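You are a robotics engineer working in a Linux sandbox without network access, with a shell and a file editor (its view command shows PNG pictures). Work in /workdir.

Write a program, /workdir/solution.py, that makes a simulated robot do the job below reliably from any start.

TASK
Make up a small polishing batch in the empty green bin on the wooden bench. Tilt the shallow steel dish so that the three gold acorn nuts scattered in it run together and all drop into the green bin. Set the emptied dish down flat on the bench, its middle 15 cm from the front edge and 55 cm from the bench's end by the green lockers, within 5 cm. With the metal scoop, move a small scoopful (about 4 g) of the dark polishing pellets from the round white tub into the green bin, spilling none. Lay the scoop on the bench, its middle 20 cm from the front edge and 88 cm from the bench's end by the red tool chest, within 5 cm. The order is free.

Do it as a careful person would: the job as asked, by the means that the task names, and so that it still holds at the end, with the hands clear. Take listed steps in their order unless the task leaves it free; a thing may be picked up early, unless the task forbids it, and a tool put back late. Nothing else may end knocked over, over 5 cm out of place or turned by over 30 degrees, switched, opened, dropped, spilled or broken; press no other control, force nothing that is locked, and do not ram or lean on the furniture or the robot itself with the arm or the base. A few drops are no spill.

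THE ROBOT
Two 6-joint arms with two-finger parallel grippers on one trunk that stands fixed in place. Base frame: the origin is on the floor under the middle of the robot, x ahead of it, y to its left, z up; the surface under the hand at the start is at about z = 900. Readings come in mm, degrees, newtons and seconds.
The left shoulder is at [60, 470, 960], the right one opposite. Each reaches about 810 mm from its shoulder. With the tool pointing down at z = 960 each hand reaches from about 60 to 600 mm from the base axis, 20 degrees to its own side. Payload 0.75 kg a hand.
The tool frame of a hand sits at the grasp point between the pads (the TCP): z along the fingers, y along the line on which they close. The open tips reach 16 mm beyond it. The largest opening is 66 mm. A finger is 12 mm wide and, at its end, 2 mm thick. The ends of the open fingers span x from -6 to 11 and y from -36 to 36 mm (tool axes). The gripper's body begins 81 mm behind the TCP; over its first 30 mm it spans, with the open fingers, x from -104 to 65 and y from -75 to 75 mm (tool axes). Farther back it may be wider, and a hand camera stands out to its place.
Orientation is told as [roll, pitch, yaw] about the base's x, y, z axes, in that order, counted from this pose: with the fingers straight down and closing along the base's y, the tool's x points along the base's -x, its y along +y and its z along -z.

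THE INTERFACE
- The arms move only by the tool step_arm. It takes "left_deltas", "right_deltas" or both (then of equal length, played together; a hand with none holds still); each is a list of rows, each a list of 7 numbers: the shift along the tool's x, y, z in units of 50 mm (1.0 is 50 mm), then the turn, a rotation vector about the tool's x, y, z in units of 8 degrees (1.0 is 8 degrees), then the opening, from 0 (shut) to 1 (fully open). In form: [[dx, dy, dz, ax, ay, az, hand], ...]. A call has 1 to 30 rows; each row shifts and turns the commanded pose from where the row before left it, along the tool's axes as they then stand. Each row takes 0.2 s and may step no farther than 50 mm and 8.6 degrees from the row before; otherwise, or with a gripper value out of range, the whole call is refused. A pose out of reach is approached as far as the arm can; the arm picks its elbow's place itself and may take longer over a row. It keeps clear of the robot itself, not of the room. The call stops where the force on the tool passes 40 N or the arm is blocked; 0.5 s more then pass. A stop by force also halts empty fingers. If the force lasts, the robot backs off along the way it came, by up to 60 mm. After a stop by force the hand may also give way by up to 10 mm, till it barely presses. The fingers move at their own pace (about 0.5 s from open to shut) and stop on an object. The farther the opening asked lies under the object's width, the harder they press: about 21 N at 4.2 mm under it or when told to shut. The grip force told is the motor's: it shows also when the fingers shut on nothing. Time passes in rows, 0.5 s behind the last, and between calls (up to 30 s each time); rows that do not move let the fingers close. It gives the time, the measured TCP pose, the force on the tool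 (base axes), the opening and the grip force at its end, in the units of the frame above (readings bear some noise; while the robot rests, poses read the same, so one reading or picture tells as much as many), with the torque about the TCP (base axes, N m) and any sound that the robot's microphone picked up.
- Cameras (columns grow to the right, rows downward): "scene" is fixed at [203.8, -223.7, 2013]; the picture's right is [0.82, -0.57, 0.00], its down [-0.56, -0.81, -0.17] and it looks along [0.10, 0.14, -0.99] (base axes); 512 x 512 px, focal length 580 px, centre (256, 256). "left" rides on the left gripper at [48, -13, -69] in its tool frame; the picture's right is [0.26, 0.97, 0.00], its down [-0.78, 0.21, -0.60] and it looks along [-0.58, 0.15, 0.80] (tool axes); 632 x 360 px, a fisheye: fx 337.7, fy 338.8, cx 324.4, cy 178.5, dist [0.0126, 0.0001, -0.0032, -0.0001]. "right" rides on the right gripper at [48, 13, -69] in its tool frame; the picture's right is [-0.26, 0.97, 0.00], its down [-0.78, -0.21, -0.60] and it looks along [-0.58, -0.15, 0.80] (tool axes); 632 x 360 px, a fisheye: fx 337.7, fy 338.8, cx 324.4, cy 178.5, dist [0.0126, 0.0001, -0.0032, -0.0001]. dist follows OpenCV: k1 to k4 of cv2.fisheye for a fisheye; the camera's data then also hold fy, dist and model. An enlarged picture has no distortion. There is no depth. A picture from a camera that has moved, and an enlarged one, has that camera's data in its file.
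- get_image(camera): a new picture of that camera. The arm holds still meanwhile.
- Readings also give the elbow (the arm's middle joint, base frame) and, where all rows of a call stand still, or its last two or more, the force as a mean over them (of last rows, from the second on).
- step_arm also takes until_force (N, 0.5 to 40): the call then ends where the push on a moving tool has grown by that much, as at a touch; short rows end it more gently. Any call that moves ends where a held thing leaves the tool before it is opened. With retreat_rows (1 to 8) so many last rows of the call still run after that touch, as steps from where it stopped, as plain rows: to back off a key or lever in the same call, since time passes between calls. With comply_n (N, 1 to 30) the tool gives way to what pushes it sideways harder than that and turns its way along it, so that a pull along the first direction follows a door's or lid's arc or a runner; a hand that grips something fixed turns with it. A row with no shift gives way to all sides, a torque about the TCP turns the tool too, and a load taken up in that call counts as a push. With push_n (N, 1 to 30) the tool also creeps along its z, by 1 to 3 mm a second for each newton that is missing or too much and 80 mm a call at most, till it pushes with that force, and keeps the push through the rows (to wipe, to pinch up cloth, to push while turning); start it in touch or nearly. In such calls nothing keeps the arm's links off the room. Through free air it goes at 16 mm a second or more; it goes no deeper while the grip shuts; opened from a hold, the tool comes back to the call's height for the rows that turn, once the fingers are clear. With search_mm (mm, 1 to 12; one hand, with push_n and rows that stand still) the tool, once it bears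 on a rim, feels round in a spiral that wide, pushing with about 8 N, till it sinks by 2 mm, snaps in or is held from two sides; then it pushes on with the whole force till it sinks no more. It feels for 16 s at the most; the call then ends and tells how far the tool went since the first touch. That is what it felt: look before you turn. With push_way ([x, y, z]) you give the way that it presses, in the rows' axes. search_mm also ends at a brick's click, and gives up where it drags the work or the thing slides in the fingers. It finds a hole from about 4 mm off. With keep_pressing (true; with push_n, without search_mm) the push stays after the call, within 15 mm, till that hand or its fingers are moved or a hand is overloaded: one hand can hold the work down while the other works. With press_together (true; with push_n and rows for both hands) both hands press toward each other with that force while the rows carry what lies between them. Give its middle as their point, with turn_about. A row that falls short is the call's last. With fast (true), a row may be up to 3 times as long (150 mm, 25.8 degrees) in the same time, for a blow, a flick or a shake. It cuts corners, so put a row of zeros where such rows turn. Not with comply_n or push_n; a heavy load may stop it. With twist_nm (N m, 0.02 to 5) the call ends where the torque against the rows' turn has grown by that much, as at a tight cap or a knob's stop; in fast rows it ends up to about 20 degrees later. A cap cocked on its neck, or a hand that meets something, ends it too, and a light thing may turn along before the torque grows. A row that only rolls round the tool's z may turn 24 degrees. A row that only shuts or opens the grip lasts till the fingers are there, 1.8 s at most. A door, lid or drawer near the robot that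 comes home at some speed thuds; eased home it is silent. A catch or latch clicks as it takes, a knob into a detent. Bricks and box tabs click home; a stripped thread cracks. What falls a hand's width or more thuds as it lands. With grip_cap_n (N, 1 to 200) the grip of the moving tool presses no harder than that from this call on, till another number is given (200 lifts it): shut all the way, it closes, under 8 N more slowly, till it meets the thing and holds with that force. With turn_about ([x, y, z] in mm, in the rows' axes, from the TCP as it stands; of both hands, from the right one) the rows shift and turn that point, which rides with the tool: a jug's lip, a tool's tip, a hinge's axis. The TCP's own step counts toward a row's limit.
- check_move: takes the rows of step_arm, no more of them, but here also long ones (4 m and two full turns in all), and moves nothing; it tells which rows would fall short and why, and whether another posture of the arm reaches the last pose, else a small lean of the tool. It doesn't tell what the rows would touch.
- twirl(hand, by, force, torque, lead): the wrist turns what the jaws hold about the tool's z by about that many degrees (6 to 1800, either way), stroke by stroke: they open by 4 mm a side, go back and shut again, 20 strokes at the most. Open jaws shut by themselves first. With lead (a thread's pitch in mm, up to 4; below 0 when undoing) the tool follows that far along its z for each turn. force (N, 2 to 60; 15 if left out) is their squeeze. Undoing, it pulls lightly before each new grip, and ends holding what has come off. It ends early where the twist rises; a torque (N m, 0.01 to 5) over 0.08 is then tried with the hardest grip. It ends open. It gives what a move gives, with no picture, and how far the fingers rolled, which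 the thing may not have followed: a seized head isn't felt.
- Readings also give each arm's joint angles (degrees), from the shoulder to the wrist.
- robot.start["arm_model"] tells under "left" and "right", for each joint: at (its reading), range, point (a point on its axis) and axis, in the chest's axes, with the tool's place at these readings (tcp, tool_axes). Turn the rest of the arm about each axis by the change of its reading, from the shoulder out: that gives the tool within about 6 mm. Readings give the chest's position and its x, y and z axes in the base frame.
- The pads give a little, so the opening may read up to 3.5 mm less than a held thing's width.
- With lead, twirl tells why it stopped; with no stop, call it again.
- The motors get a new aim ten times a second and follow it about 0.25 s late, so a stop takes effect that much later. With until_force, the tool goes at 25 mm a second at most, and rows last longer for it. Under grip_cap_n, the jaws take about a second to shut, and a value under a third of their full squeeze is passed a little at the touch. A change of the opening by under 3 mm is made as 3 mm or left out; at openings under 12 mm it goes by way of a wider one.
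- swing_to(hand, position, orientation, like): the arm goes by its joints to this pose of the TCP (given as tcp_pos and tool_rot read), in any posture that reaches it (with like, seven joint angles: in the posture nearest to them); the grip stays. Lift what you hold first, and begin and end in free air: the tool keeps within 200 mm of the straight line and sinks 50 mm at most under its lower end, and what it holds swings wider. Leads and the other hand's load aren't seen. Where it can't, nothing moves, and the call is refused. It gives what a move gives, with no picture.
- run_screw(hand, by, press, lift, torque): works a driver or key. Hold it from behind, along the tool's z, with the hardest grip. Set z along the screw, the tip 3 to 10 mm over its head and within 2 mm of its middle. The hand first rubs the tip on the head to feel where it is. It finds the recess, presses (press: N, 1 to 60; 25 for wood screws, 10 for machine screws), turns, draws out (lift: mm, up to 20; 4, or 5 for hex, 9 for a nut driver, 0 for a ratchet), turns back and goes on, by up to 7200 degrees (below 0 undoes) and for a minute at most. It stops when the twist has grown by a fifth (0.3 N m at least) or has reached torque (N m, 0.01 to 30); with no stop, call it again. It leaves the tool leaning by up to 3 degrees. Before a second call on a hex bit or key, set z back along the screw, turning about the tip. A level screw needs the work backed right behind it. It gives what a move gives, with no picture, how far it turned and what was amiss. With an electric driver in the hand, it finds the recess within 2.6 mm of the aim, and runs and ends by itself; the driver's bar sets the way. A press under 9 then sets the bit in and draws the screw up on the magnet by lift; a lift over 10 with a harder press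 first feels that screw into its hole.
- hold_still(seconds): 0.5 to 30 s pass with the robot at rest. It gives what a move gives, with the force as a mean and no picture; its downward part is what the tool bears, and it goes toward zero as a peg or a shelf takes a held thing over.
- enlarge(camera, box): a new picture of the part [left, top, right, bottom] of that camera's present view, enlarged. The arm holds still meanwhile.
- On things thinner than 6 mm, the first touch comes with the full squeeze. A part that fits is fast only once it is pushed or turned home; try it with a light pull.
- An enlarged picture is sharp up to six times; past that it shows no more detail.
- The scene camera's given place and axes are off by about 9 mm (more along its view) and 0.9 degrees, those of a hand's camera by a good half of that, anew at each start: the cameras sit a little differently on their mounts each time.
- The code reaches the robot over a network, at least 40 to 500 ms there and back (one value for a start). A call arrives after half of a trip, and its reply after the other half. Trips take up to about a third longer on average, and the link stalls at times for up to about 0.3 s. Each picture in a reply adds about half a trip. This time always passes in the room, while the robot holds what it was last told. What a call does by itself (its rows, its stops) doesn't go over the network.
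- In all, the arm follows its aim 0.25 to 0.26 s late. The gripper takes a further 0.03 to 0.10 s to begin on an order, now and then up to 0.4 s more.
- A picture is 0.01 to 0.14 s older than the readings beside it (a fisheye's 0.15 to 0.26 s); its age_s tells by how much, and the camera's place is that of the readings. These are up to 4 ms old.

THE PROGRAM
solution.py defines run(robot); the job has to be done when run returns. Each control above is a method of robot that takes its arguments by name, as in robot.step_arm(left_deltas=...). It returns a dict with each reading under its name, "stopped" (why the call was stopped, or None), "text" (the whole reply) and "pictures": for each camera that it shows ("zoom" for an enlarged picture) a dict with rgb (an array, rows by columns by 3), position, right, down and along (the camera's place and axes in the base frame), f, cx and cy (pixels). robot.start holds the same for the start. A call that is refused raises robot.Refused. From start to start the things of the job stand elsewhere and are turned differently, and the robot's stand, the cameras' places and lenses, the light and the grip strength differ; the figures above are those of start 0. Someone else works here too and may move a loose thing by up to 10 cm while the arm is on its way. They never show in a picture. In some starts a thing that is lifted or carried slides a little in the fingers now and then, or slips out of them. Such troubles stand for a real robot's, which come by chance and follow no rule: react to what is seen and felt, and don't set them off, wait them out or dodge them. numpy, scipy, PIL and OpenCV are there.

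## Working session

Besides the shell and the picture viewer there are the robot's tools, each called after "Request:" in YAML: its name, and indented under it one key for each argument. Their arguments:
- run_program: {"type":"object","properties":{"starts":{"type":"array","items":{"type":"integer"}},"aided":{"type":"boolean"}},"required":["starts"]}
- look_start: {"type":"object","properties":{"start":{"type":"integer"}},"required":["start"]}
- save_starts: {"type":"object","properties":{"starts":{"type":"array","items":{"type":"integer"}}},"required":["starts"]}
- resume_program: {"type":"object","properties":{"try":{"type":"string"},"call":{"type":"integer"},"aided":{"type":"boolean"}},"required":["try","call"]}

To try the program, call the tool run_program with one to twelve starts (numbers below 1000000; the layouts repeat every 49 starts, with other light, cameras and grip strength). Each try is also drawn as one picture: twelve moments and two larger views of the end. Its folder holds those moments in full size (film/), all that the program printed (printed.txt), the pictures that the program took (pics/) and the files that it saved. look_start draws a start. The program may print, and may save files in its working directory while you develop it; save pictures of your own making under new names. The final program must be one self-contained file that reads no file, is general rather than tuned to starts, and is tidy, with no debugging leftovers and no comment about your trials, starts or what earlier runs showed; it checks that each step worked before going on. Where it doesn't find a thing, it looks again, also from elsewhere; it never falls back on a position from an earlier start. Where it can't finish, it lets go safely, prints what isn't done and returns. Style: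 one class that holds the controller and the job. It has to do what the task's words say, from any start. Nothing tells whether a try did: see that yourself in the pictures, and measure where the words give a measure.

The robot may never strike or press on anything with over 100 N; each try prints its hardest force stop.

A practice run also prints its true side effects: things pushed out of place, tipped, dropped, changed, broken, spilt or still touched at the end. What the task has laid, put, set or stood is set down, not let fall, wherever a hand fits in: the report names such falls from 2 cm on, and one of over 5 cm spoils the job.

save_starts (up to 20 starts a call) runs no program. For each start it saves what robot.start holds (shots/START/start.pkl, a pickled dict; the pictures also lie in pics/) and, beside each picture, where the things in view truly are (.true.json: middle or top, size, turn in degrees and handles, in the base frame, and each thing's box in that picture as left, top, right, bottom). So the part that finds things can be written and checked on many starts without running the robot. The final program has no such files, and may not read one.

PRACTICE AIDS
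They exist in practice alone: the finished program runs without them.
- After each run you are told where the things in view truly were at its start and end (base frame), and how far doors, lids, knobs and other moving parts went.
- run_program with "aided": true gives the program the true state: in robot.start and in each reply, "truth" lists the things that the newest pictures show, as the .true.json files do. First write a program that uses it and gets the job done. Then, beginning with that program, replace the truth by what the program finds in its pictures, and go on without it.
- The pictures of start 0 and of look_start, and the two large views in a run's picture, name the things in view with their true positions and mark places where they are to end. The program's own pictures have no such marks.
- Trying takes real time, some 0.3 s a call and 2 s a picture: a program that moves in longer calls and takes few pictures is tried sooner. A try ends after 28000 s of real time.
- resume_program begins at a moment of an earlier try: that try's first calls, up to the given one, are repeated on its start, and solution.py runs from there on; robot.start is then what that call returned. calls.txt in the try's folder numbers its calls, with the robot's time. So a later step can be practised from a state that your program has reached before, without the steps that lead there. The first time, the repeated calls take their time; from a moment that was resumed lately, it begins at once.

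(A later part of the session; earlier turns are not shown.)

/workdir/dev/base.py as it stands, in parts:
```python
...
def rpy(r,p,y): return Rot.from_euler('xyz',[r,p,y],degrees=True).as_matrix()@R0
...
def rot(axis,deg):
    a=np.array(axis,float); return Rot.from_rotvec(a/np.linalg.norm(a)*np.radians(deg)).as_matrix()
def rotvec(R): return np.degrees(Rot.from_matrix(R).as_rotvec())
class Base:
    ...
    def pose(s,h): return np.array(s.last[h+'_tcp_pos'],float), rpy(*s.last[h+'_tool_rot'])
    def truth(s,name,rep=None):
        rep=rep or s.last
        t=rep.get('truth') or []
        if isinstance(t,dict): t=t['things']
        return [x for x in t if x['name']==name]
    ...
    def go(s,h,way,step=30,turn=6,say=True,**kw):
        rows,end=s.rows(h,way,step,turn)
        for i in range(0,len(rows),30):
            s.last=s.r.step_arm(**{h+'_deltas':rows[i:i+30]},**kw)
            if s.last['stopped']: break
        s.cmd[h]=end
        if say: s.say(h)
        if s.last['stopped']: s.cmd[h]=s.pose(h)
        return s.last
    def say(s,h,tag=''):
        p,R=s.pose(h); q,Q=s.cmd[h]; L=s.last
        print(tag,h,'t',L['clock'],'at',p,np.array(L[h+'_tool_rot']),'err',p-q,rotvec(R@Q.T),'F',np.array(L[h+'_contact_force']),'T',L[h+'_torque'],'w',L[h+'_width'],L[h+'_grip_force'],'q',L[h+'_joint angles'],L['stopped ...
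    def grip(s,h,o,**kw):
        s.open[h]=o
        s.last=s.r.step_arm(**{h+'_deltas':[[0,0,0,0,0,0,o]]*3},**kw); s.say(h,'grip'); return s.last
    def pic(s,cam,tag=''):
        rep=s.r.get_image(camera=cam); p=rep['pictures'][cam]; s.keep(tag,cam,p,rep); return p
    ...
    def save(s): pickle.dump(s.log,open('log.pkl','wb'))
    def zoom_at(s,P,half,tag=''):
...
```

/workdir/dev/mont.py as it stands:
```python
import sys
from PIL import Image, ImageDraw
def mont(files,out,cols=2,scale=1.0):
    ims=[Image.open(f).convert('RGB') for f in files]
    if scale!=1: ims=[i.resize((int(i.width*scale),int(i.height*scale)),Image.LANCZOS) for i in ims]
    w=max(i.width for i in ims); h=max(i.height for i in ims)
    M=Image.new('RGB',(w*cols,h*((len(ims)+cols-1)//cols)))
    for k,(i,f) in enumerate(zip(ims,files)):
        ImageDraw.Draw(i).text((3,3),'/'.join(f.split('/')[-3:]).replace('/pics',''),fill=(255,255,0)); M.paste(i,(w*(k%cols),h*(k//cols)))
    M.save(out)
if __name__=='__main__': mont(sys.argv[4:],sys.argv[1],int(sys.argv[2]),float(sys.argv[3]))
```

View /workdir/dev/m.png

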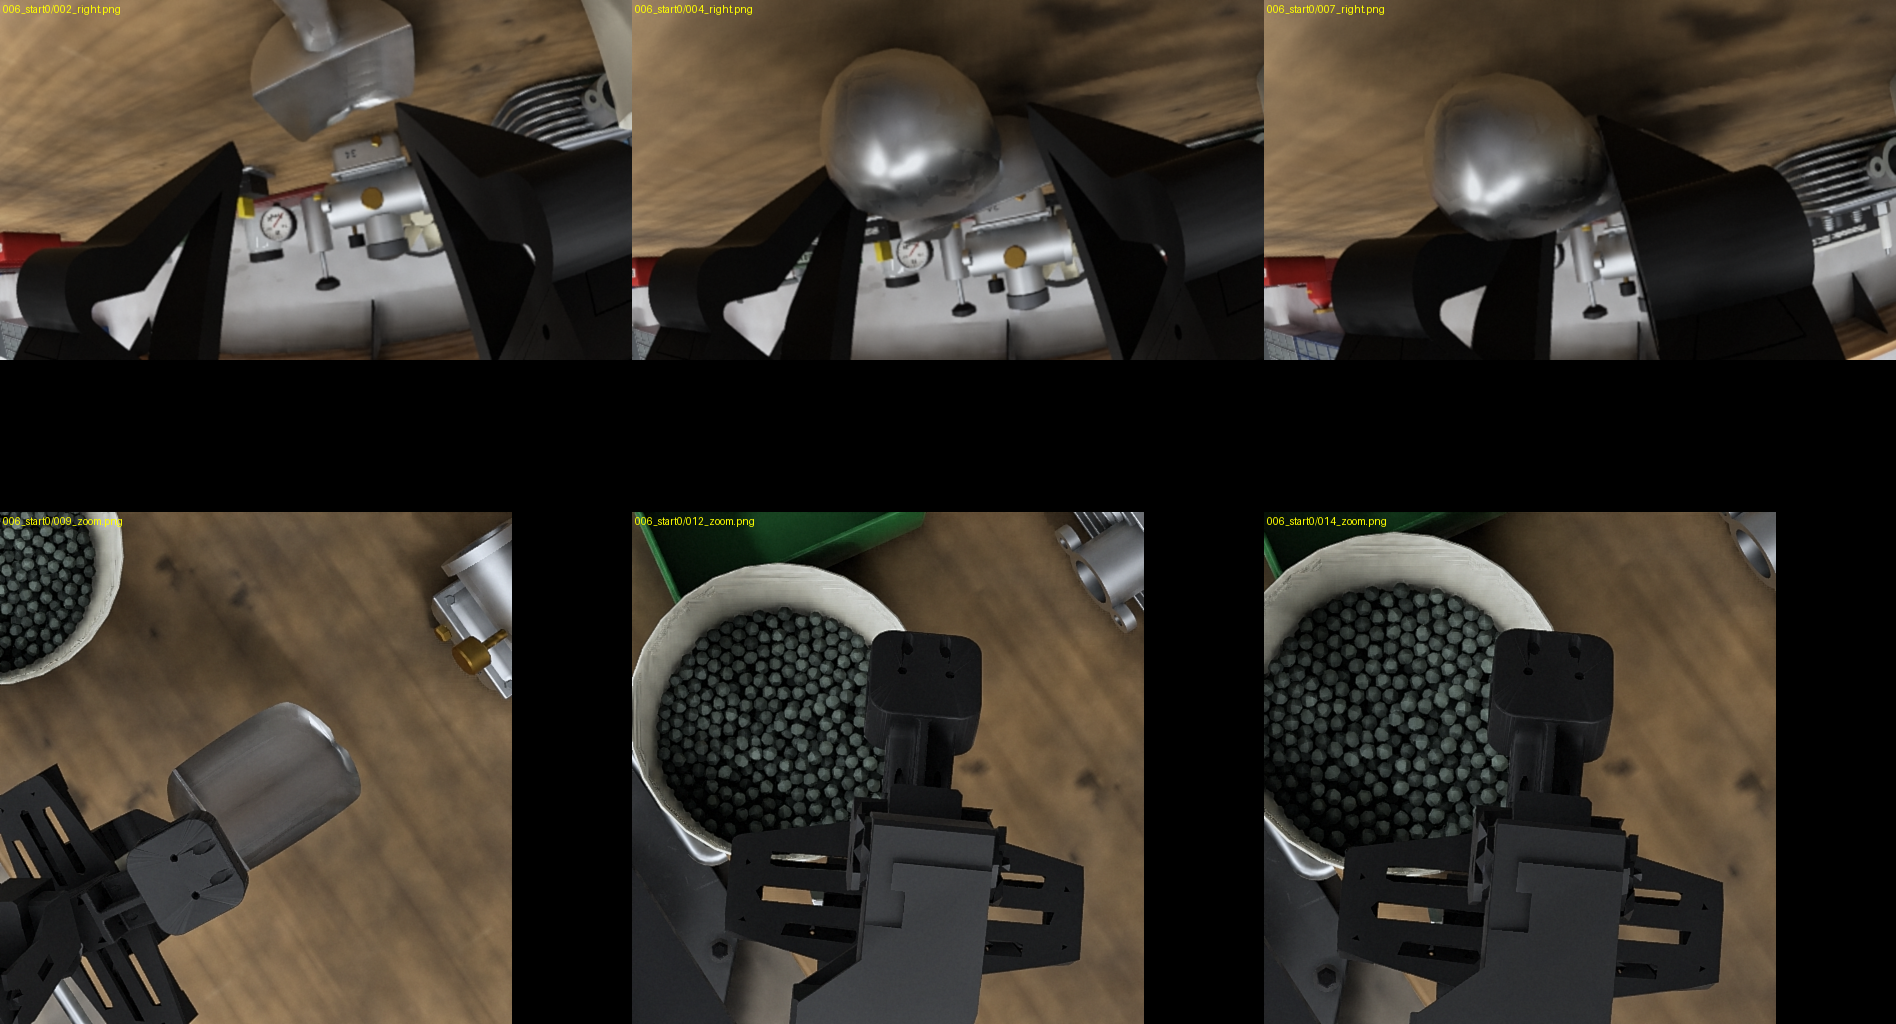

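```bash
cd /workdir; cat >> dev/base.py <<'E'
def T(s,name):
    t=s.truth(name)
    if t: return t[0]
    for l in reversed(s.log):
        t=s.truth(name,l['rep'])
        if t: return t[0]
    return s.truth(name,s.r.start)[0]
def brief(t): return {k:t[k] for k in('centre','yaw','tilt','handles') if k in t}
E
cat > dev/e3.py <<'E'
def run(robot):
    s=Base(robot); h='right'
    s.open[h]=0.4
    s.go(h,[([400,-300,1150],rot([0,0,1],30)@rpy(0,-90,0))],step=50,turn=8); s.zoom_at([370,-320,1150],90,'fing')
    s.go(h,[([400,-300,1150],rot([0,0,1],30)@rot([1,0,0],90)@rpy(0,-90,0))],step=50,turn=8); s.zoom_at([370,-320,1150],90,'fing')
    s.go(h,[([400,-300,1150],rot([0,0,1],30)@rpy(0,-90,0)),([330,-330,1050],rpy(0,-45,0))],step=50,turn=8,say=False)
    s.zoom_at([360,-330,920],150)
    for al,u,w in [(45,-27,17),(45,-40,14),(45,-65,14),(55,-30,17),(20,-27,18),(0,-27,19)]:
        sc=T(s,'flour scoop'); hd=sc['yaw']-180
        S=rot([0,0,1],hd); p=np.array([*sc['centre'][:2],900])+S@[u,0,w]; R=S@rpy(0,-al,0)
        s.open[h]=0.6
        s.go(h,[(p-R[:,2]*40+[0,0,20],R)],say=False)
        s.go(h,[(p,R)],step=15,say=False); e=s.pose(h)[0]-p; s.go(h,[(p-e*.7,R)],say=False); print('---',al,u,w,'err',s.pose(h)[0]-p, brief(T(s,'flour scoop')))
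        s.grip(h,0); s.pic(h,'grip')
        s.go(h,[(p+[0,0,90],R)],step=15,say=False); print(s.pose(h)[0],s.last['right_tool_rot'],s.last['right_width'],brief(T(s,'flour scoop'))); s.pic(h,'lift')
        s.go(h,[(p+[0,0,120],R),(p+[0,0,70],R),(p+[0,0,120],R),(p+[0,0,90],R)],step=50,say=False); print(brief(T(s,'flour scoop')))
        s.go(h,[(p,R)],step=15,say=False); s.open[h]=.6
        s.go(h,[(p,R),(p,R),(p,R),(p+[0,0,60],R)],say=False); print(brief(T(s,'flour scoop')))
    s.save()
E
cat dev/base.py dev/e3.py > solution.py
```

```text
(no output)
```

Request:
run_program:
  starts: [0]
  aided: true

```text
start 0: the program ran to its end; ended at 130 s after 66 calls; force stops 0; side effects: none; picture: runs/007_start0/film.png
truly, at the start (base frame, mm): parts dish middle [370.0, 200.0, 912.0], turned 0.0 degrees; finished bin middle [370.0, 30.0, 930.0], turned 90.0 degrees; tarnished acorn nut middle [340.0, 220.0, 919.0], turned 0.0 degrees; tarnished acorn nut middle [370.0, 175.0, 919.0], turned 0.0 degrees; tarnished acorn nut middle [400.0, 220.0, 919.0], turned 0.0 degrees; main bench top top [630.0, -200.0, 900.0], turned -90.0 degrees; flour scoop middle [361.0, -332.0, 921.0], turned 177.0 degrees; tub of tumbling media middle [330.0, -127.0, 940.0], turned 92.0 degrees; idle screw middle [549.0, -350.0, 970.0], turned to 0.0 degrees (shut 0.0, open 180.0); carburettor top middle [600.0, -350.0, 1025.0], turned -90.0 degrees; new spark plug middle [590.0, 460.0, 944.0], turned 0.0 degrees; used spark plug middle [590.0, 420.0, 944.0], turned 0.0 degrees; horn fuse middle [600.0, -514.0, 937.0], turned -90.0 degrees; choke knob middle [628.0, -388.0, 998.0], slid to -0.0 (shut 0.0, open 15.0); sooty spark plug middle [590.0,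 380.0, 944.0], turned 0.0 degrees; lamp fuse middle [600.0, -560.0, 937.0], turned -90.0 degrees
truly, at the end (base frame, mm): parts dish middle [370.0, 200.0, 912.0], turned 0.0 degrees; finished bin middle [370.0, 30.0, 930.0], turned 90.0 degrees; tarnished acorn nut middle [340.0, 220.0, 919.0], turned 0.0 degrees; tarnished acorn nut middle [370.0, 175.0, 919.0], turned 0.0 degrees; tarnished acorn nut middle [400.0, 220.0, 919.0], turned 0.0 degrees; main bench top top [630.0, -200.0, 900.0], turned -90.0 degrees; flour scoop middle [361.0, -332.0, 921.0], turned 177.0 degrees; tub of tumbling media middle [330.0, -127.0, 940.0], turned 92.0 degrees; new spark plug middle [590.0, 460.0, 944.0], turned 0.0 degrees; used spark plug middle [590.0, 420.0, 944.0], turned 0.0 degrees; sooty spark plug middle [590.0, 380.0, 944.0], turned 0.0 degrees; spark plug rack middle [590.0, 400.0, 912.0], turned -90.0 degrees; hex bolt middle [530.0, 700.0, 924.0], turned 17.0 degrees; relay drawer middle [390.0, 533.0, 767.0], slid to 0.0 (shut 0.0, open 304.0); brass spacer middle [610.0, 640.0, 907.0], turned 0.0 degrees
truly, parts that move: idle screw turns from 0 (shut) to 180 (open) degrees: 0 at the start, 0 to 0 on the way, 0 at the end; choke knob slides from 0 (shut) to 15 (open) mm: -0 at the start, -0 to -0 on the way, -0 at the end; relay drawer slides from 0 (shut) to 304 (open) mm: 0 at the start, 0 to 0 on the way, 0 at the end; bearing drawer slides from 0 (shut) to 304 (open) mm: 0 at the start, 0 to 0 on the way, 0 at the end; voltage dial turns from 0 (shut) to 180 (open) degrees: 0 at the start, 0 to 0 on the way, 0 at the end
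-29.5  25.6] F [ 0.4 -4.4  5.1] T [-0.12, 0.29, 0.33] w 0.0 16.3 q [35.5, -23.3, 0.0, 137.6, -132.9, 13.7, 140.0]  []
[ 239.2 -392.5 1402.4] [12.8, -75.4, 11.8] 0.0 {'centre': [361.0, -332.0, 921.0], 'yaw': 177.0, 'tilt': 0, 'handles': [[296.0, -330.0, 925.0]]}
{'centre': [361.0, -332.0, 921.0], 'yaw': 177.0, 'tilt': 0, 'handles': [[296.0, -330.0, 925.0]]}
{'centre': [361.0, -332.0, 921.0], 'yaw': 177.0, 'tilt': 0, 'handles': [[296.0, -330.0, 925.0]]}
--- 55 -30 17 err [114.8  72.8 184.5] {'centre': [361.0, -332.0, 921.0], 'yaw': 177.0, 'tilt': 0, 'handles': [[296.0, -330.0, 925.0]]}
grip right t 77.5 at [ 446.1 -256.6 1100. ] [ 37.7 -84.4 -13.4] err [ 95.9  50.5 487.2] [  9.  -29.7  25.6] F [ 1.4 -2.1  7.6] T [-0.21, 0.35, 0.17] w 0.0 17.1 q [32.6, -14.4, 0.0, 134.3, -161.5, 26.7, 167.3]  []
[ 263.8 -385.9 1425.3] [38.8, -84.4, -14.4] 0.0 {'centre': [361.0, -332.0, 921.0], 'yaw': 177.0, 'tilt': 0, 'handles': [[296.0, -330.0, 925.0]]}
{'centre': [361.0, -332.0, 921.0], 'yaw': 177.0, 'tilt': 0, 'handles': [[296.0, -330.0, 925.0]]}
{'centre': [361.0, -332.0, 921.0], 'yaw': 177.0, 'tilt': 0, 'handles': [[296.0, -330.0, 925.0]]}
--- 20 -27 18 err [111.   67.6 186.8] {'centre': [361.0, -332.0, 921.0], 'yaw': 177.0, 'tilt': 0, 'handles': [[296.0, -330.0, 925.0]]}
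grip right t 98.8 at [ 445.9 -263.2 1102.6] [  5.2 -50.6  20.2] err [ 97.4  46.9 487.4] [  8.9 -29.8  25.7] F [ 2.7 -1.1  6.3] T [-0.15, 0.46, -0.01] w 0.0 16.6 q [28.9, -13.9, 0.0, 110.9, -2.9, 32.4, 7.9]  []
[ 269.2 -384.6 1428.8] [5.4, -50.6, 20.1] 0.0 {'centre': [361.0, -332.0, 921.0], 'yaw': 177.0, 'tilt': 0, 'handles': [[296.0, -330.0, 925.0]]}
{'centre': [361.0, -332.0, 921.0], 'yaw': 177.0, 'tilt': 0, 'handles': [[296.0, -330.0, 925.0]]}
{'centre': [361.0, -332.0, 921.0], 'yaw': 177.0, 'tilt': 0, 'handles': [[296.0, -330.0, 925.0]]}
--- 0 -27 19 err [157.2  84.6 220.7] {'centre': [361.0, -332.0, 921.0], 'yaw': 177.0, 'tilt': 0, 'handles': [[296.0, -330.0, 925.0]]}
grip right t 118.7 at [ 492.  -245.3 1137. ] [  4.3 -41.2  21.3] err [149.4  65.6 524.3] [ 10.7 -40.3  24.8] F [3.  0.  7.4] T [-0.16, 0.45, 0.02] w 0.0 16.2 q [27.3, -0.7, 0.0, 85.7, 0.4, 53.6, 4.2]  []
[ 277.  -377.6 1407.4] [4.4, -41.6, 21.5] 0.0 {'centre': [361.0, -332.0, 921.0], 'yaw': 177.0, 'tilt': 0, 'handles': [[296.0, -330.0, 925.0]]}
{'centre': [361.0, -332.0, 921.0], 'yaw': 177.0, 'tilt': 0, 'handles': [[296.0, -330.0, 925.0]]}
{'centre': [361.0, -332.0, 921.0], 'yaw': 177.0, 'tilt': 0, 'handles': [[296.0, -330.0, 925.0]]}
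```

```bash
cd /workdir; head -6 runs/007_start0/printed.txt | cut -c1-300;  P=runs/007_start0/pics; python3 dev/mont.py dev/m.png 3 1 $(ls $P/*zoom.png | head -3)
```

```text
 right t 2.8 at [ 384.2 -324.6 1155.7] [ 11.2 -77.1  15.5] err [-15.8 -24.6   5.7] [-3.8 12.3 -3.3] F [-0.4 -3.5  6.9] T [-0.18, 0.3, 0.3] w 25.9 0.1 q [20.8, -37.9, 0.0, 134.3, 43.8, 8.7, -42.4]  []
 right t 6.3 at [ 384.6 -324.9 1153.2] [ 77.4   2.8 -63.8] err [-15.4 -24.9   3.2] [-3.5 12.4 -3.5] F [-0.9 -3.8  3. ] T [-0.01, 0.29, 0.31] w 25.9 0.1 q [20.8, -37.7, 0.0, 134.9, 47.5, 8.1, 44.4]  []
--- 45 -27 17 err [ 54.   12.1 203.9] {'centre': [361.0, -332.0, 921.0], 'yaw': 177.0, 'tilt': 0, 'handles': [[296.0, -330.0, 925.0]]}
grip right t 15.3 at [ 387.9 -318.4 1120.6] [ 13.7 -75.5  10.8] err [ 91.4  20.6 346.4] [  9.  -30.   25.5] F [-1.8 -1.3  0.3] T [0.17, -0.18, -0.21] w 0.0 16.5 q [24.5, -35.2, 0.0, 138.7, 38.6, 0.7, -35.2]  []
[ 308.2 -359.3 1335.6] [13.0, -75.2, 11.5] 0.0 {'centre': [361.0, -332.0, 921.0], 'yaw': 177.0, 'tilt': 0, 'handles': [[296.0, -330.0, 925.0]]}
{'centre': [361.0, -332.0, 921.0], 'yaw': 177.0, 'tilt': 0, 'handles': [[296.0, -330.0, 925.0]]}
```

View /workdir/dev/m.png

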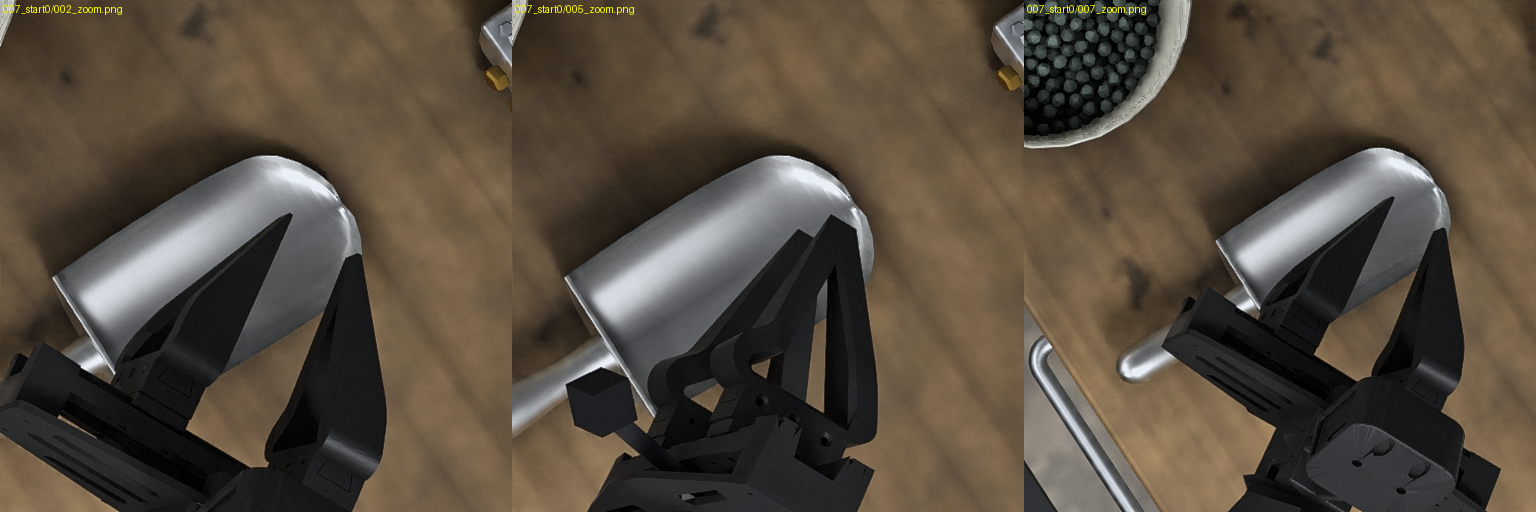

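```bash
cd /workdir; python3 - <<'E'
s=open('dev/base.py').read()
s=s.replace("""        if s.last['stopped']: s.cmd[h]=s.pose(h)
""","""        p,R=s.pose(h)
        if s.last['stopped'] or np.linalg.norm(p-end[0])>20 or np.linalg.norm(rotvec(R.T@end[1]))>5:
            print('REBASE',s.last['stopped'],p-end[0],rotvec(R.T@end[1]),[l for l in s.last['text'].split('\\n') if not l.startswith(('left_','right_','chest','clock'))]); s.cmd[h]=s.pose(h)
""")
open('dev/base.py','w').write(s)
s=open('dev/e3.py').read()
a=s.index("    s.go(h,[([400,-300"); b=s.index("    for al,u,w")
s=s[:a]+s[b:]
s=s.replace("s.go(h,[(p+[0,0,90],R)],step=15,say=False); print","s.go(h,[(p+[0,0,90],R)],step=15,say=False); s.pic(h,'lift'); s.last['truth']=s.log[-1]['rep']['truth']; print").replace("; s.pic(h,'lift')\n","\n")
open('dev/e3.py','w').write(s)
E
cat dev/base.py dev/e3.py > solution.py
```

```text
(no output)
```

Request:
run_program:
  starts: [0]
  aided: true

```text
start 0: the program ran to its end; ended at 87 s after 60 calls; force stops 4, the hardest at 55 N; side effects: none; picture: runs/008_start0/film.png
truly, at the start (base frame, mm): parts dish middle [370.0, 200.0, 912.0], turned 0.0 degrees; finished bin middle [370.0, 30.0, 930.0], turned 90.0 degrees; tarnished acorn nut middle [340.0, 220.0, 919.0], turned 0.0 degrees; tarnished acorn nut middle [370.0, 175.0, 919.0], turned 0.0 degrees; tarnished acorn nut middle [400.0, 220.0, 919.0], turned 0.0 degrees; main bench top top [630.0, -200.0, 900.0], turned -90.0 degrees; flour scoop middle [361.0, -332.0, 921.0], turned 177.0 degrees; tub of tumbling media middle [330.0, -127.0, 940.0], turned 92.0 degrees; idle screw middle [549.0, -350.0, 970.0], turned to 0.0 degrees (shut 0.0, open 180.0); carburettor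 top middle [600.0, -350.0, 1025.0], turned -90.0 degrees; new spark plug middle [590.0, 460.0, 944.0], turned 0.0 degrees; used spark plug middle [590.0, 420.0, 944.0], turned 0.0 degrees; horn fuse middle [600.0, -514.0, 937.0], turned -90.0 degrees; choke knob middle [628.0, -388.0, 998.0], slid to -0.0 (shut 0.0, open 15.0); sooty spark plug middle [590.0, 380.0, 944.0], turned 0.0 degrees; lamp fuse middle [600.0, -560.0, 937.0], turned -90.0 degrees
truly, at the end (base frame, mm): parts dish middle [370.0, 200.0, 912.0], turned 0.0 degrees; finished bin middle [370.0, 30.0, 930.0], turned 90.0 degrees; tarnished acorn nut middle [340.0, 220.0, 919.0], turned 0.0 degrees; tarnished acorn nut middle [370.0, 175.0, 919.0], turned 0.0 degrees; tarnished acorn nut middle [400.0, 220.0, 919.0], turned 0.0 degrees; main bench top top [630.0, -200.0, 900.0], turned -90.0 degrees; flour scoop middle [425.0, -357.0, 921.0], turned 138.0 degrees; tub of tumbling media middle [330.0, -127.0, 940.0], turned 92.0 degrees; idle screw middle [549.0, -350.0, 970.0], turned to 0.0 degrees (shut 0.0, open 180.0); carburettor middle [606.0, -350.0, 957.0], turned -90.0 degrees; carburettor top middle [600.0, -350.0, 1025.0], turned -90.0 degrees; bearing drawer middle [390.0, -444.0, 767.0], slid to 0.0 (shut 0.0, open 304.0); choke knob middle [628.0, -388.0, 998.0], slid to -0.0 (shut 0.0, open 15.0); horn fuse middle [600.0, -514.0, 937.0], turned -90.0 degrees; lamp fuse middle [600.0, -560.0, 937.0], turned -90.0 degrees; fuse block middle [600.0, -560.0, 915.0], turned -90.0 degrees
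truly, parts that move: idle screw turns from 0 (shut) to 180 (open) degrees: 0 at the start, 0 to 0 on the way, 0 at the end; choke knob slides from 0 (shut) to 15 (open) mm: -0 at the start, -0 to -0 on the way, -0 at the end; bearing drawer slides from 0 (shut) to 304 (open) mm: 0 at the start, 0 to 0 on the way, 0 at the end
p); the commanded pose is now the measured one']
--- 20 -27 18 err [10.4  1.1 30.7] {'centre': [404.0, -361.0, 921.0], 'yaw': 163.0, 'tilt': 14, 'handles': [[341.0, -344.0, 925.0]]}
grip right t 63.8 at [ 373.5 -352.5  950.1] [  3.  -24.6 -17. ] err [-1.9  0.   1.4] [-0.4  0.6 -0.2] F [-4.2 -3.5 -1.3] T [0.2, -0.31, 0.15] w 0.0 15.3 q [29.6, -11.7, 0.0, 128.3, -21.7, 45.9, 58.7]  []
[ 363.3 -354.2  999.1] [-1.7, -18.5, -15.8] 0.0 {'centre': [403.0, -364.0, 921.0], 'yaw': 163.0, 'tilt': 21, 'handles': [[340.0, -347.0, 925.0]]}
{'centre': [403.0, -364.0, 921.0], 'yaw': 163.0, 'tilt': 21, 'handles': [[340.0, -347.0, 925.0]]}
{'centre': [418.0, -349.0, 921.0], 'yaw': 145.0, 'tilt': 1, 'handles': [[364.0, -313.0, 925.0]]}
REBASE None [ 0.9  0.  20.2] [ 0.7  0.8 -0.2] ["right joints allow a turn about the tool's z of: [110.0, -230.0]", 'stops so far: 2, the hardest at 54 N']
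REBASE stopped in row 2 (right hand): the force on the tool passed its limit at 55 N (the readings are from after the stop); the commanded pose is now the measured one [ 2.9  0.7 35.4] [ 1.7  1.3 -0.3] ["right joints allow a turn about the tool's z of: [110.0, -230.0]", 'stops so far: 3, the hardest at 55 N', 'stopped in row 2 (right hand): the force on the tool passed its limit at 55 N (the readings are from after the stop); the commanded pose is now the measured one']
--- 0 -27 19 err [ 2.2  0.7 21.3] {'centre': [420.0, -350.0, 921.0], 'yaw': 144.0, 'tilt': 12, 'handles': [[366.0, -313.0, 925.0]]}
grip right t 78.7 at [ 398.4 -332.3  945.1] [  2.2  -1.6 -35.3] err [0.3 0.5 4.8] [ 0.2 -0.5  0. ] F [-1.7 -0.7  5.5] T [0.2, -0.04, -0.04] w 0.0 16.2 q [22.3, 3.4, 0.0, 108.3, -0.2, 65.5, 57.5]  []
[ 394.7 -333.8  997.7] [-1.9, 0.9, -34.8] 0.0 {'centre': [420.0, -351.0, 921.0], 'yaw': 143.0, 'tilt': 21, 'handles': [[367.0, -314.0, 925.0]]}
{'centre': [420.0, -351.0, 921.0], 'yaw': 143.0, 'tilt': 21, 'handles': [[367.0, -314.0, 925.0]]}
REBASE stopped in row 6 (right hand): the force on the tool passed its limit at 40 N (the readings are from after the stop); the commanded pose is now the measured one [ 4.7  6.  24.4] [2.8 1.3 0.2] ["right joints allow a turn about the tool's z of: [110.0, -230.0]", 'stops so far: 4, the hardest at 55 N', 'stopped in row 6 (right hand): the force on the tool passed its limit at 40 N (the readings are from after the stop); the commanded pose is now the measured one']
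{'centre': [426.0, -356.0, 921.0], 'yaw': 138.0, 'tilt': 20, 'handles': [[376.0, -314.0, 925.0]]}
```

```bash
cd /workdir; cat $(ls -d runs/*/ | tail -1)printed.txt | cut -c1-250
```

```text
--- 45 -27 17 err [2.2 0.2 3.4] {'centre': [373.0, -332.0, 921.0], 'yaw': 173.0, 'tilt': 0, 'handles': [[308.0, -326.0, 925.0]]}
grip right t 6.3 at [ 336.8 -333.3  920.4] [ -0.4 -46.1  -3.3] err [ 4.  -2.6  6.5] [-0.3 -1.1 -0.6] F [-2.9 -3.  10.7] T [-0.34, -0.01, -0.35] w 14.4 21.2 q [47.7, -15.0, 0.0, 148.4, -70.8, 36.7, 107.3]  []
[ 332.9 -332.2  998.7] [-1.9, -44.2, -1.6] 14.4 {'centre': [370.0, -338.0, 997.0], 'yaw': 177.0, 'tilt': 12, 'handles': [[305.0, -337.0, 1003.0]]}
{'centre': [372.0, -338.0, 1009.0], 'yaw': 177.0, 'tilt': 13, 'handles': [[306.0, -337.0, 1014.0]]}
{'centre': [373.0, -343.0, 921.0], 'yaw': 176.0, 'tilt': 21, 'handles': [[308.0, -342.0, 925.0]]}
--- 45 -40 14 err [1.9 0.9 6.2] {'centre': [373.0, -343.0, 921.0], 'yaw': 176.0, 'tilt': 21, 'handles': [[308.0, -342.0, 925.0]]}
grip right t 20.1 at [ 335.9 -342.2  920.3] [ -0.2 -46.6  -3.6] err [ 3.4 -1.4 10.6] [-0.2 -1.6  0.3] F [ 0.1 -1.9 -1.8] T [0.3, 0.07, 0.4] w 26.4 0.0 q [46.4, -16.3, 0.0, 149.9, -72.4, 35.9, 108.0] stopped in row 1 (right hand): the force on the too
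[ 331.9 -342.9 1005.1] [-1.8, -45.9, -3.2] 14.2 {'centre': [370.0, -352.0, 1004.0], 'yaw': 172.0, 'tilt': 22, 'handles': [[305.0, -346.0, 1008.0]]}
{'centre': [373.0, -351.0, 1015.0], 'yaw': 172.0, 'tilt': 24, 'handles': [[308.0, -345.0, 1019.0]]}
{'centre': [376.0, -354.0, 921.0], 'yaw': 171.0, 'tilt': 22, 'handles': [[311.0, -347.0, 925.0]]}
--- 45 -65 14 err [ 3.4 -2.3  6.5] {'centre': [376.0, -354.0, 921.0], 'yaw': 171.0, 'tilt': 21, 'handles': [[311.0, -347.0, 925.0]]}
grip right t 34.6 at [ 315.9 -348.   920.3] [  0.7 -47.7  -9.9] err [ 6.3 -5.5 15.9] [ 0.  -2.7 -0.4] F [-1.2 -0.5 12.1] T [-0.37, -0.03, -0.38] w 15.4 20.7 q [52.8, -17.4, 0.0, 151.7, -69.9, 43.9, 115.1]  []
[ 310.3 -346.4 1006.6] [-1.4, -46.2, -8.1] 15.4 {'centre': [368.0, -363.0, 1003.0], 'yaw': 167.0, 'tilt': 31, 'handles': [[304.0, -352.0, 1009.0]]}
{'centre': [368.0, -363.0, 1012.0], 'yaw': 167.0, 'tilt': 32, 'handles': [[304.0, -351.0, 1018.0]]}
{'centre': [375.0, -353.0, 920.0], 'yaw': 169.0, 'tilt': 4, 'handles': [[310.0, -341.0, 924.0]]}
--- 55 -30 17 err [ 1.9 -1.2  4. ] {'centre': [390.0, -358.0, 921.0], 'yaw': 170.0, 'tilt': 0, 'handles': [[325.0, -347.0, 925.0]]}
grip right t 48.5 at [ 347.3 -348.6  920. ] [  1.6 -56.9 -12.8] err [ 4.5 -2.1 14.5] [ 0.5 -2.  -0.5] F [ 3.2 -1.2  6.6] T [0.27, 0.37, 0.16] w 14.6 21.0 q [51.3, -9.0, 0.0, 151.0, -87.9, 47.8, 133.8]  []
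[ 345.4 -349.5 1009. ] [-1.6, -56.1, -9.9] 14.2 {'centre': [385.0, -364.0, 995.0], 'yaw': 166.0, 'tilt': 23, 'handles': [[327.0, -351.0, 1024.0]]}
{'centre': [384.0, -366.0, 1006.0], 'yaw': 166.0, 'tilt': 23, 'handles': [[326.0, -353.0, 1035.0]]}
{'centre': [391.0, -361.0, 921.0], 'yaw': 164.0, 'tilt': 0, 'handles': [[327.0, -345.0, 925.0]]}
REBASE None [ 7.4  0.8 30.9] [ 2.3  4.  -0.6] ["right joints allow a turn about the tool's z of: [110.0, -230.0]", 'stops so far: 1, the hardest at 40 N']
REBASE stopped in row 2 (right hand): the force on the tool passed its limit at 54 N (the readings are from after the stop); the commanded pose is now the measured one [15.5  1.6 52.3] [ 3.2  5.1 -0.9] ["right joints allow a turn about the tool's z o
--- 20 -27 18 err [10.4  1.1 30.7] {'centre': [404.0, -361.0, 921.0], 'yaw': 163.0, 'tilt': 14, 'handles': [[341.0, -344.0, 925.0]]}
grip right t 63.8 at [ 373.5 -352.5  950.1] [  3.  -24.6 -17. ] err [-1.9  0.   1.4] [-0.4  0.6 -0.2] F [-4.2 -3.5 -1.3] T [0.2, -0.31, 0.15] w 0.0 15.3 q [29.6, -11.7, 0.0, 128.3, -21.7, 45.9, 58.7]  []
[ 363.3 -354.2  999.1] [-1.7, -18.5, -15.8] 0.0 {'centre': [403.0, -364.0, 921.0], 'yaw': 163.0, 'tilt': 21, 'handles': [[340.0, -347.0, 925.0]]}
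{'centre': [403.0, -364.0, 921.0], 'yaw': 163.0, 'tilt': 21, 'handles': [[340.0, -347.0, 925.0]]}
{'centre': [418.0, -349.0, 921.0], 'yaw': 145.0, 'tilt': 1, 'handles': [[364.0, -313.0, 925.0]]}
REBASE None [ 0.9  0.  20.2] [ 0.7  0.8 -0.2] ["right joints allow a turn about the tool's z of: [110.0, -230.0]", 'stops so far: 2, the hardest at 54 N']
REBASE stopped in row 2 (right hand): the force on the tool passed its limit at 55 N (the readings are from after the stop); the commanded pose is now the measured one [ 2.9  0.7 35.4] [ 1.7  1.3 -0.3] ["right joints allow a turn about the tool's z o
--- 0 -27 19 err [ 2.2  0.7 21.3] {'centre': [420.0, -350.0, 921.0], 'yaw': 144.0, 'tilt': 12, 'handles': [[366.0, -313.0, 925.0]]}
grip right t 78.7 at [ 398.4 -332.3  945.1] [  2.2  -1.6 -35.3] err [0.3 0.5 4.8] [ 0.2 -0.5  0. ] F [-1.7 -0.7  5.5] T [0.2, -0.04, -0.04] w 0.0 16.2 q [22.3, 3.4, 0.0, 108.3, -0.2, 65.5, 57.5]  []
[ 394.7 -333.8  997.7] [-1.9, 0.9, -34.8] 0.0 {'centre': [420.0, -351.0, 921.0], 'yaw': 143.0, 'tilt': 21, 'handles': [[367.0, -314.0, 925.0]]}
{'centre': [420.0, -351.0, 921.0], 'yaw': 143.0, 'tilt': 21, 'handles': [[367.0, -314.0, 925.0]]}
REBASE stopped in row 6 (right hand): the force on the tool passed its limit at 40 N (the readings are from after the stop); the commanded pose is now the measured one [ 4.7  6.  24.4] [2.8 1.3 0.2] ["right joints allow a turn about the tool's z of: 
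{'centre': [426.0, -356.0, 921.0], 'yaw': 138.0, 'tilt': 20, 'handles': [[376.0, -314.0, 925.0]]}
```

```bash
cd /workdir; cat >> dev/base.py <<'E'
def ik(h,p,R,ref=None):
    """elbow-up joint angles (yaw, shoulder, elbow, roll, pitch, twist), slack of reach"""
    sg=1 if h=='right' else -1
    w=np.array(p,float)-200*R[:,2]-[60,-470*sg,960]
    yaw=np.arctan2(w[1],w[0]); r=np.hypot(w[0],w[1]); d=np.linalg.norm(w); a,b=305.9,300.
    slack=a+b-d; d=min(d,a+b-1e-3)
    up=np.arctan2(r,w[2])-np.arccos((a*a+d*d-b*b)/(2*a*d)); fo=np.arctan2(r,w[2])+np.arccos((b*b+d*d-a*a)/(2*b*d))
    F=rot([0,0,1],np.degrees(yaw))@rot([0,1,0],np.degrees(fo))
    M=F.T@R
    q5=np.arccos(np.clip(M[2,2],-1,1)); q4=np.arctan2(M[1,2],M[0,2]); q6=np.arctan2(M[2,1],-M[2,0])
    q1=np.degrees(up)-11.3
    return np.array([sg*np.degrees(yaw),q1,np.degrees(fo)-q1,sg*np.degrees(q4),np.degrees(q5),sg*np.degrees(q6)]),slack
E
cd dev; python3 - <<'E'
from base import *
print(ik('right',[312,-331.3,986.4],rpy(.5,-45.1,-4.1)),[53.0, -28.1, 0.0, 142.7, -50.9, 49.3, 85.9])
print(ik('left',[373.3,329.9,972.5],rpy(1.4,-39.5,-90.9)),[2.4, -3.1, 0.0, 120.1, 43.4, 67.2, -107.1])
for P in [(330,60,1090),(380,60,1090),(330,40,1060)]:
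  for t in (10,20,30):
    print(P,t,ik('left',P,rot([0,0,1],-90)@rpy(0,-t,0)))
E
cat > e4.py <<'E'
def run(robot):
    s=Base(robot); h='right'
    sc=T(s,'flour scoop'); tub=T(s,'tub of tumbling media'); bn=T(s,'finished bin')
    hd=sc['yaw']-180; al=45
    S=rot([0,0,1],hd); p=np.array([*sc['centre'][:2],900])+S@[-36,0,19]; R=S@rpy(0,-al,0)
    s.open[h]=0.5
    s.go(h,[(p-R[:,2]*40+[0,0,20],R)],say=False)
    q=p-R[:,2]*10; s.go(h,[(q,R)],step=15,say=False); e=s.pose(h)[0]-q; s.go(h,[(p-e*.7,R)],step=5); print('err',s.pose(h)[0]-p, brief(T(s,'flour scoop')))
    s.grip(h,0); s.pic(h,'grip')
    s.go(h,[(p+[0,0,130],R)],step=20); s.pic(h,'lift'); sc=T(s,'flour scoop'); print(brief(sc))
    G=np.array([-37,0,21.]); TIP=np.array([109,0,5.])
    def tool(tip,hd,pitch):
        S=rot([0,0,1],hd)@rot([0,1,0],pitch)
        return np.array(tip,float)+S@(G-TIP), S@rpy(0,-al,0)
    def tip():
        sc=T(s,'flour scoop'); c=np.array(sc['centre']); v=c-sc['handles'][0]; pi=np.degrees(np.arctan2(-v[2],np.hypot(*v[:2])))-3.5
        S=rot([0,0,1],np.degrees(np.arctan2(v[1],v[0])))@rot([0,1,0],pi)
        return c+S@(TIP-[0,0,20.5]),round(pi),sc['tilt']
    c=np.array(tub['centre'],float); hd=np.degrees(np.arctan2(c[1]+470,c[0]-60)); u=rot([0,0,1],hd)[:,0]
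    s.go('left',[([300,300,1158],rpy(0,0,-60)),([c[0]+30,c[1]+140,1080],rot([0,0,1],-100)@rpy(0,-25,0))],step=45,turn=8)
    def at(a,z,pitch): return tool([c[0]+a*u[0],c[1]+a*u[1],z],hd,pitch)
    s.go(h,[at(0,1020,20),at(-10,990,50)]); s.pic('left','over'); print(tip(),at(-10,990,50)[0])
    for a,z,pi in [(-10,940,50),(0,915,50),(20,910,45),(45,910,38),(55,920,30),(58,945,18),(58,975,5),(40,1000,-5)]:
        s.go(h,[at(a,z,pi)],step=8,turn=4); s.pic('left','dig'); t=tip(); print(a,z,pi,'true',round((t[0]-c)@u),t,T(s,'tub of tumbling media')['centre'])
    s.zoom_at(c+[0,0,60],100,'full')
    s.go('left',[([300,300,1158],rpy(0,0,-60))],step=45,turn=8)
    b=np.array(bn['centre'],float)
    s.go(h,[tool([b[0],b[1],1000],hd+8,-5)],step=15); s.zoom_at(b,150,'bin')
    for z,pi in [(985,10),(970,20),(955,30),(950,45)]:
        s.go(h,[tool([b[0],b[1],z],hd+8,pi)],step=8,turn=3); s.zoom_at(b,130,'pour'); print([l for l in s.last['text'].split('\n') if not l.startswith(('left','right','chest','clock'))])
    s.go(h,[tool([b[0],b[1],1030],hd,10)])
    p,R=tool([430,-260,905],60,0)
    s.go(h,[(p+[0,0,125],R)],step=20)
    s.zoom_at(b,100,'end'); print(s.truth('finished bin',s.log[-1]['rep']))
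    s.save()
E
cd ..; cat dev/base.py dev/e4.py > solution.py
```

```text
(array([ 53.1, -28.1, 142.8, -51. ,  49.4,  86.1]), np.float64(357.0205024892083)) [53.0, -28.1, 0.0, 142.7, -50.9, 49.3, 85.9]
(array([   2.4,   -3.2,  120.1,   43.5,   67.3, -107.1]), np.float64(253.28679214382197)) [2.4, -3.1, 0.0, 120.1, 43.4, 67.2, -107.1]
(330, 60, 1090) 10 (array([ 54.3,  22.8,  53. ,   5.9,  96. , -34.7]), np.float64(39.656499358042765))
(330, 60, 1090) 20 (array([ 51.7,  15.7,  65.6,  12.3,  82.9, -38.1]), np.float64(66.75928295531446))
(330, 60, 1090) 30 (array([ 48.9,  10.1,  76.4,  20.3,  71.1, -43.8]), np.float64(95.08367195557378))
(380, 60, 1090) 10 (array([ 49.5,  32.9,  36.1,   6.6, 103.3, -38.5]), np.float64(14.180723637248548))
(380, 60, 1090) 20 (array([ 46.9,  23.8,  53.2,  13.5,  88.2, -41.8]), np.float64(40.06193767522359))
(380, 60, 1090) 30 (array([ 44.1,  17.6,  65.7,  21.7,  75.9, -47.3]), np.float64(66.98134102000995))
(330, 40, 1060) 10 (array([ 55.7,  25.5,  54.5,   5.6,  91.7, -33.8]), np.float64(42.58408192047659))
(330, 40, 1060) 20 (array([ 53.3,  18.5,  67.2,  12.1,  78.3, -37.5]), np.float64(70.58678310785058))
(330, 40, 1060) 30 (array([ 50.7,  13.1,  77.9,  20.2,  66.3, -43.8]), np.float64(99.49994455827948))
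```

Request:
run_program:
  starts: [0]
  aided: true

```text
start 0: the program ran to its end; ended at 52 s after 41 calls; force stops 0; side effects: media scoop is still touched; picture: runs/009_start0/film.png
truly, at the start (base frame, mm): parts dish middle [370.0, 200.0, 912.0], turned 0.0 degrees; finished bin middle [370.0, 30.0, 930.0], turned 90.0 degrees; tarnished acorn nut middle [340.0, 220.0, 919.0], turned 0.0 degrees; tarnished acorn nut middle [370.0, 175.0, 919.0], turned 0.0 degrees; tarnished acorn nut middle [400.0, 220.0, 919.0], turned 0.0 degrees; main bench top top [630.0, -200.0, 900.0], turned -90.0 degrees; flour scoop middle [361.0, -332.0, 921.0], turned 177.0 degrees; tub of tumbling media middle [330.0, -127.0, 940.0], turned 92.0 degrees; idle screw middle [549.0, -350.0, 970.0], turned to 0.0 degrees (shut 0.0, open 180.0); carburettor top middle [600.0, -350.0, 1025.0], turned -90.0 degrees; new spark plug middle [590.0, 460.0, 944.0], turned 0.0 degrees; used spark plug middle [590.0, 420.0, 944.0], turned 0.0 degrees; horn fuse middle [600.0, -514.0, 937.0], turned -90.0 degrees; choke knob middle [628.0, -388.0, 998.0], slid to -0.0 (shut 0.0, open 15.0); sooty spark plug middle [590.0, 380.0, 944.0], turned 0.0 degrees; lamp fuse middle [600.0, -560.0, 937.0], turned -90.0 degrees
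truly, at the end (base frame, mm): parts dish middle [370.0, 200.0, 912.0], turned 0.0 degrees; finished bin middle [371.0, 34.0, 930.0], turned 90.0 degrees; tarnished acorn nut middle [340.0, 220.0, 919.0], turned 0.0 degrees; tarnished acorn nut middle [370.0, 175.0, 919.0], turned 0.0 degrees; tarnished acorn nut middle [400.0, 220.0, 919.0], turned 0.0 degrees; main bench top top [630.0, -200.0, 900.0], turned -90.0 degrees; flour scoop middle [373.0, -353.0, 1053.0], turned -119.0 degrees; tub of tumbling media middle [343.0, -103.0, 940.0], turned 85.0 degrees; idle screw middle [549.0, -350.0, 970.0], turned to 0.0 degrees (shut 0.0, open 180.0); carburettor top middle [600.0, -350.0, 1025.0], turned -90.0 degrees; carburettor middle [606.0, -350.0, 957.0], turned -90.0 degrees; choke knob middle [628.0, -388.0, 998.0], slid to -0.0 (shut 0.0, open 15.0); bearing drawer middle [390.0, -444.0, 767.0], slid to 0.0 (shut 0.0, open 304.0); horn fuse middle [600.0, -514.0, 937.0], turned -90.0 degrees; lamp fuse middle [600.0, -560.0, 937.0], turned -90.0 degrees; fuse block middle [600.0, -560.0, 915.0], turned -90.0 degrees
truly, parts that move: idle screw turns from 0 (shut) to 180 (open) degrees: 0 at the start, 0 to 0 on the way, 0 at the end; choke knob slides from 0 (shut) to 15 (open) mm: -0 at the start, -0 to -0 on the way, -0 at the end; bearing drawer slides from 0 (shut) to 304 (open) mm: 0 at the start, 0 to 0 on the way, 0 at the end; fuse drawer slides from 0 (shut) to 304 (open) mm: 0 at the start, 0 to 0 on the way, 0 at the end
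  2.2] T [-0.39, 0.2, 0.02] w 13.9 21.6 q [52.0, -13.4, 0.0, 120.4, -0.5, 47.6, 0.1]  []
58 945 18 true 53 (array([360.3, -83.8, 931.2]), 22, 22) [335.0, -120.0, 940.0]
 right t 29.9 at [ 277.1 -194.1  997.2] [ -0.7 -38.4  52.6] err [ 0.3  0.5 -6.5] [-1.6  0.6  0.4] F [ 7.4 11.9  1.1] T [-0.39, 0.19, 0.02] w 13.7 21.3 q [52.0, -21.2, 0.0, 132.2, -0.8, 30.7, 0.2]  []
58 975 5 true 53 (array([364.4, -86.4, 960.2]), 10, 10) [332.0, -125.0, 940.0]
 right t 31.5 at [ 264.3 -211.   996.9] [ -1.1 -48.6  52.6] err [ 0.4 -0.1 -6.3] [-1.5  0.3 -0. ] F [ 8.4 11.5  1.1] T [-0.32, 0.3, 0.01] w 13.2 20.9 q [52.2, -29.1, 0.0, 143.1, -2.9, 17.5, 2.5]  []
40 1000 -5 true 37 (array([354.6, -99.4, 986.2]), -1, 2) [323.0, -139.0, 940.0]
 left t 34.3 at [ 303.7  293.2 1155.9] [  0.    0.5 -60.4] err [ 3.7 -6.8 -2.1] [ 0.4  0.2 -0.4] F [10.  -7.4  8.5] T [-0.28, -0.17, -0.06] w 66.0 0.1 q [36.1, -8.1, 0.0, 80.6, -0.3, 108.0, -24.4]  []
 right t 36.7 at [ 296.5 -102.4  998.7] [ -0.7 -49.3  60. ] err [ 0.4 -5.5 -4.5] [-0.8 -0.  -0.3] F [ -7.5 -10.1  -1.9] T [-0.06, -0.05, 0.05] w 13.2 21.0 q [56.3, -7.7, 0.0, 124.8, 8.7, 13.9, -10.9]  []
 right t 39.0 at [ 299.1  -95.3 1022. ] [ -0.8 -34.6  60.1] err [ 0.  -3.4 -4.1] [-0.7 -0.4 -0.1] F [ -6.7 -11.2  -5.5] T [0.34, -0.09, -0.01] w 13.2 21.4 q [57.0, -3.5, 0.0, 108.2, 1.5, 40.7, -3.7]  []
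[]
 right t 40.8 at [ 303.5  -87.3 1032.4] [ -0.6 -24.6  59.9] err [-0.2 -3.5 -2.6] [-0.6 -0.3 -0.1] F [ -6.8 -12.   -6.1] T [0.23, -0.31, 0.0] w 13.2 21.1 q [57.3, 2.7, 0.0, 95.5, 0.6, 57.2, -2.7]  []
[]
 right t 42.7 at [ 310.7  -74.8 1038.8] [ -0.6 -14.7  59.9] err [ 0.3 -2.4 -3.1] [-0.6 -0.4 -0. ] F [ -7.9 -13.3  -8.5] T [0.28, -0.17, 0.02] w 13.2 20.8 q [57.6, 11.4, 0.0, 80.5, 0.0, 73.4, -2.2]  []
[]
 right t 45.0 at [ 323.7  -51.6 1061.2] [-0.4  0.5 59.8] err [-0.  -2.2 -3.4] [-0.6 -0.1  0. ] F [-13.  -21.9 -12.2] T [0.24, -0.25, 0.01] w 13.2 20.9 q [57.9, 31.2, 0.0, 44.3, -0.5, 105.1, -2.0]  []
[]
 right t 47.3 at [ 284.7  -79.5 1057.6] [ -0.9 -32.7  52.3] err [  1.9   1.3 -13.5] [-2.3  0.8  0. ] F [ 8.9 14.1  3.8] T [-0.37, 0.27, -0.03] w 13.2 20.4 q [63.0, -2.4, 0.0, 99.5, -8.6, 51.2, 14.4]  []
 right t 51.2 at [ 354.3 -386.2 1044.3] [ -0.1 -44.2  60.3] err [-2.7  0.2 -1.7] [-0.7  0.3  0.2] F [-10.4   3.6  -6.9] T [-0.29, -0.23, -0.25] w 13.2 20.9 q [-9.3, -23.2, 0.0, 127.0, 45.6, 65.8, -85.2]  []
[{'name': 'finished bin', 'centre': [371.0, 34.0, 930.0], 'size': [110.0, 160.0, 60.0], 'yaw': 90.0, 'tilt': 0, 'foot_top_z': [900.0, 960.0]}]
```

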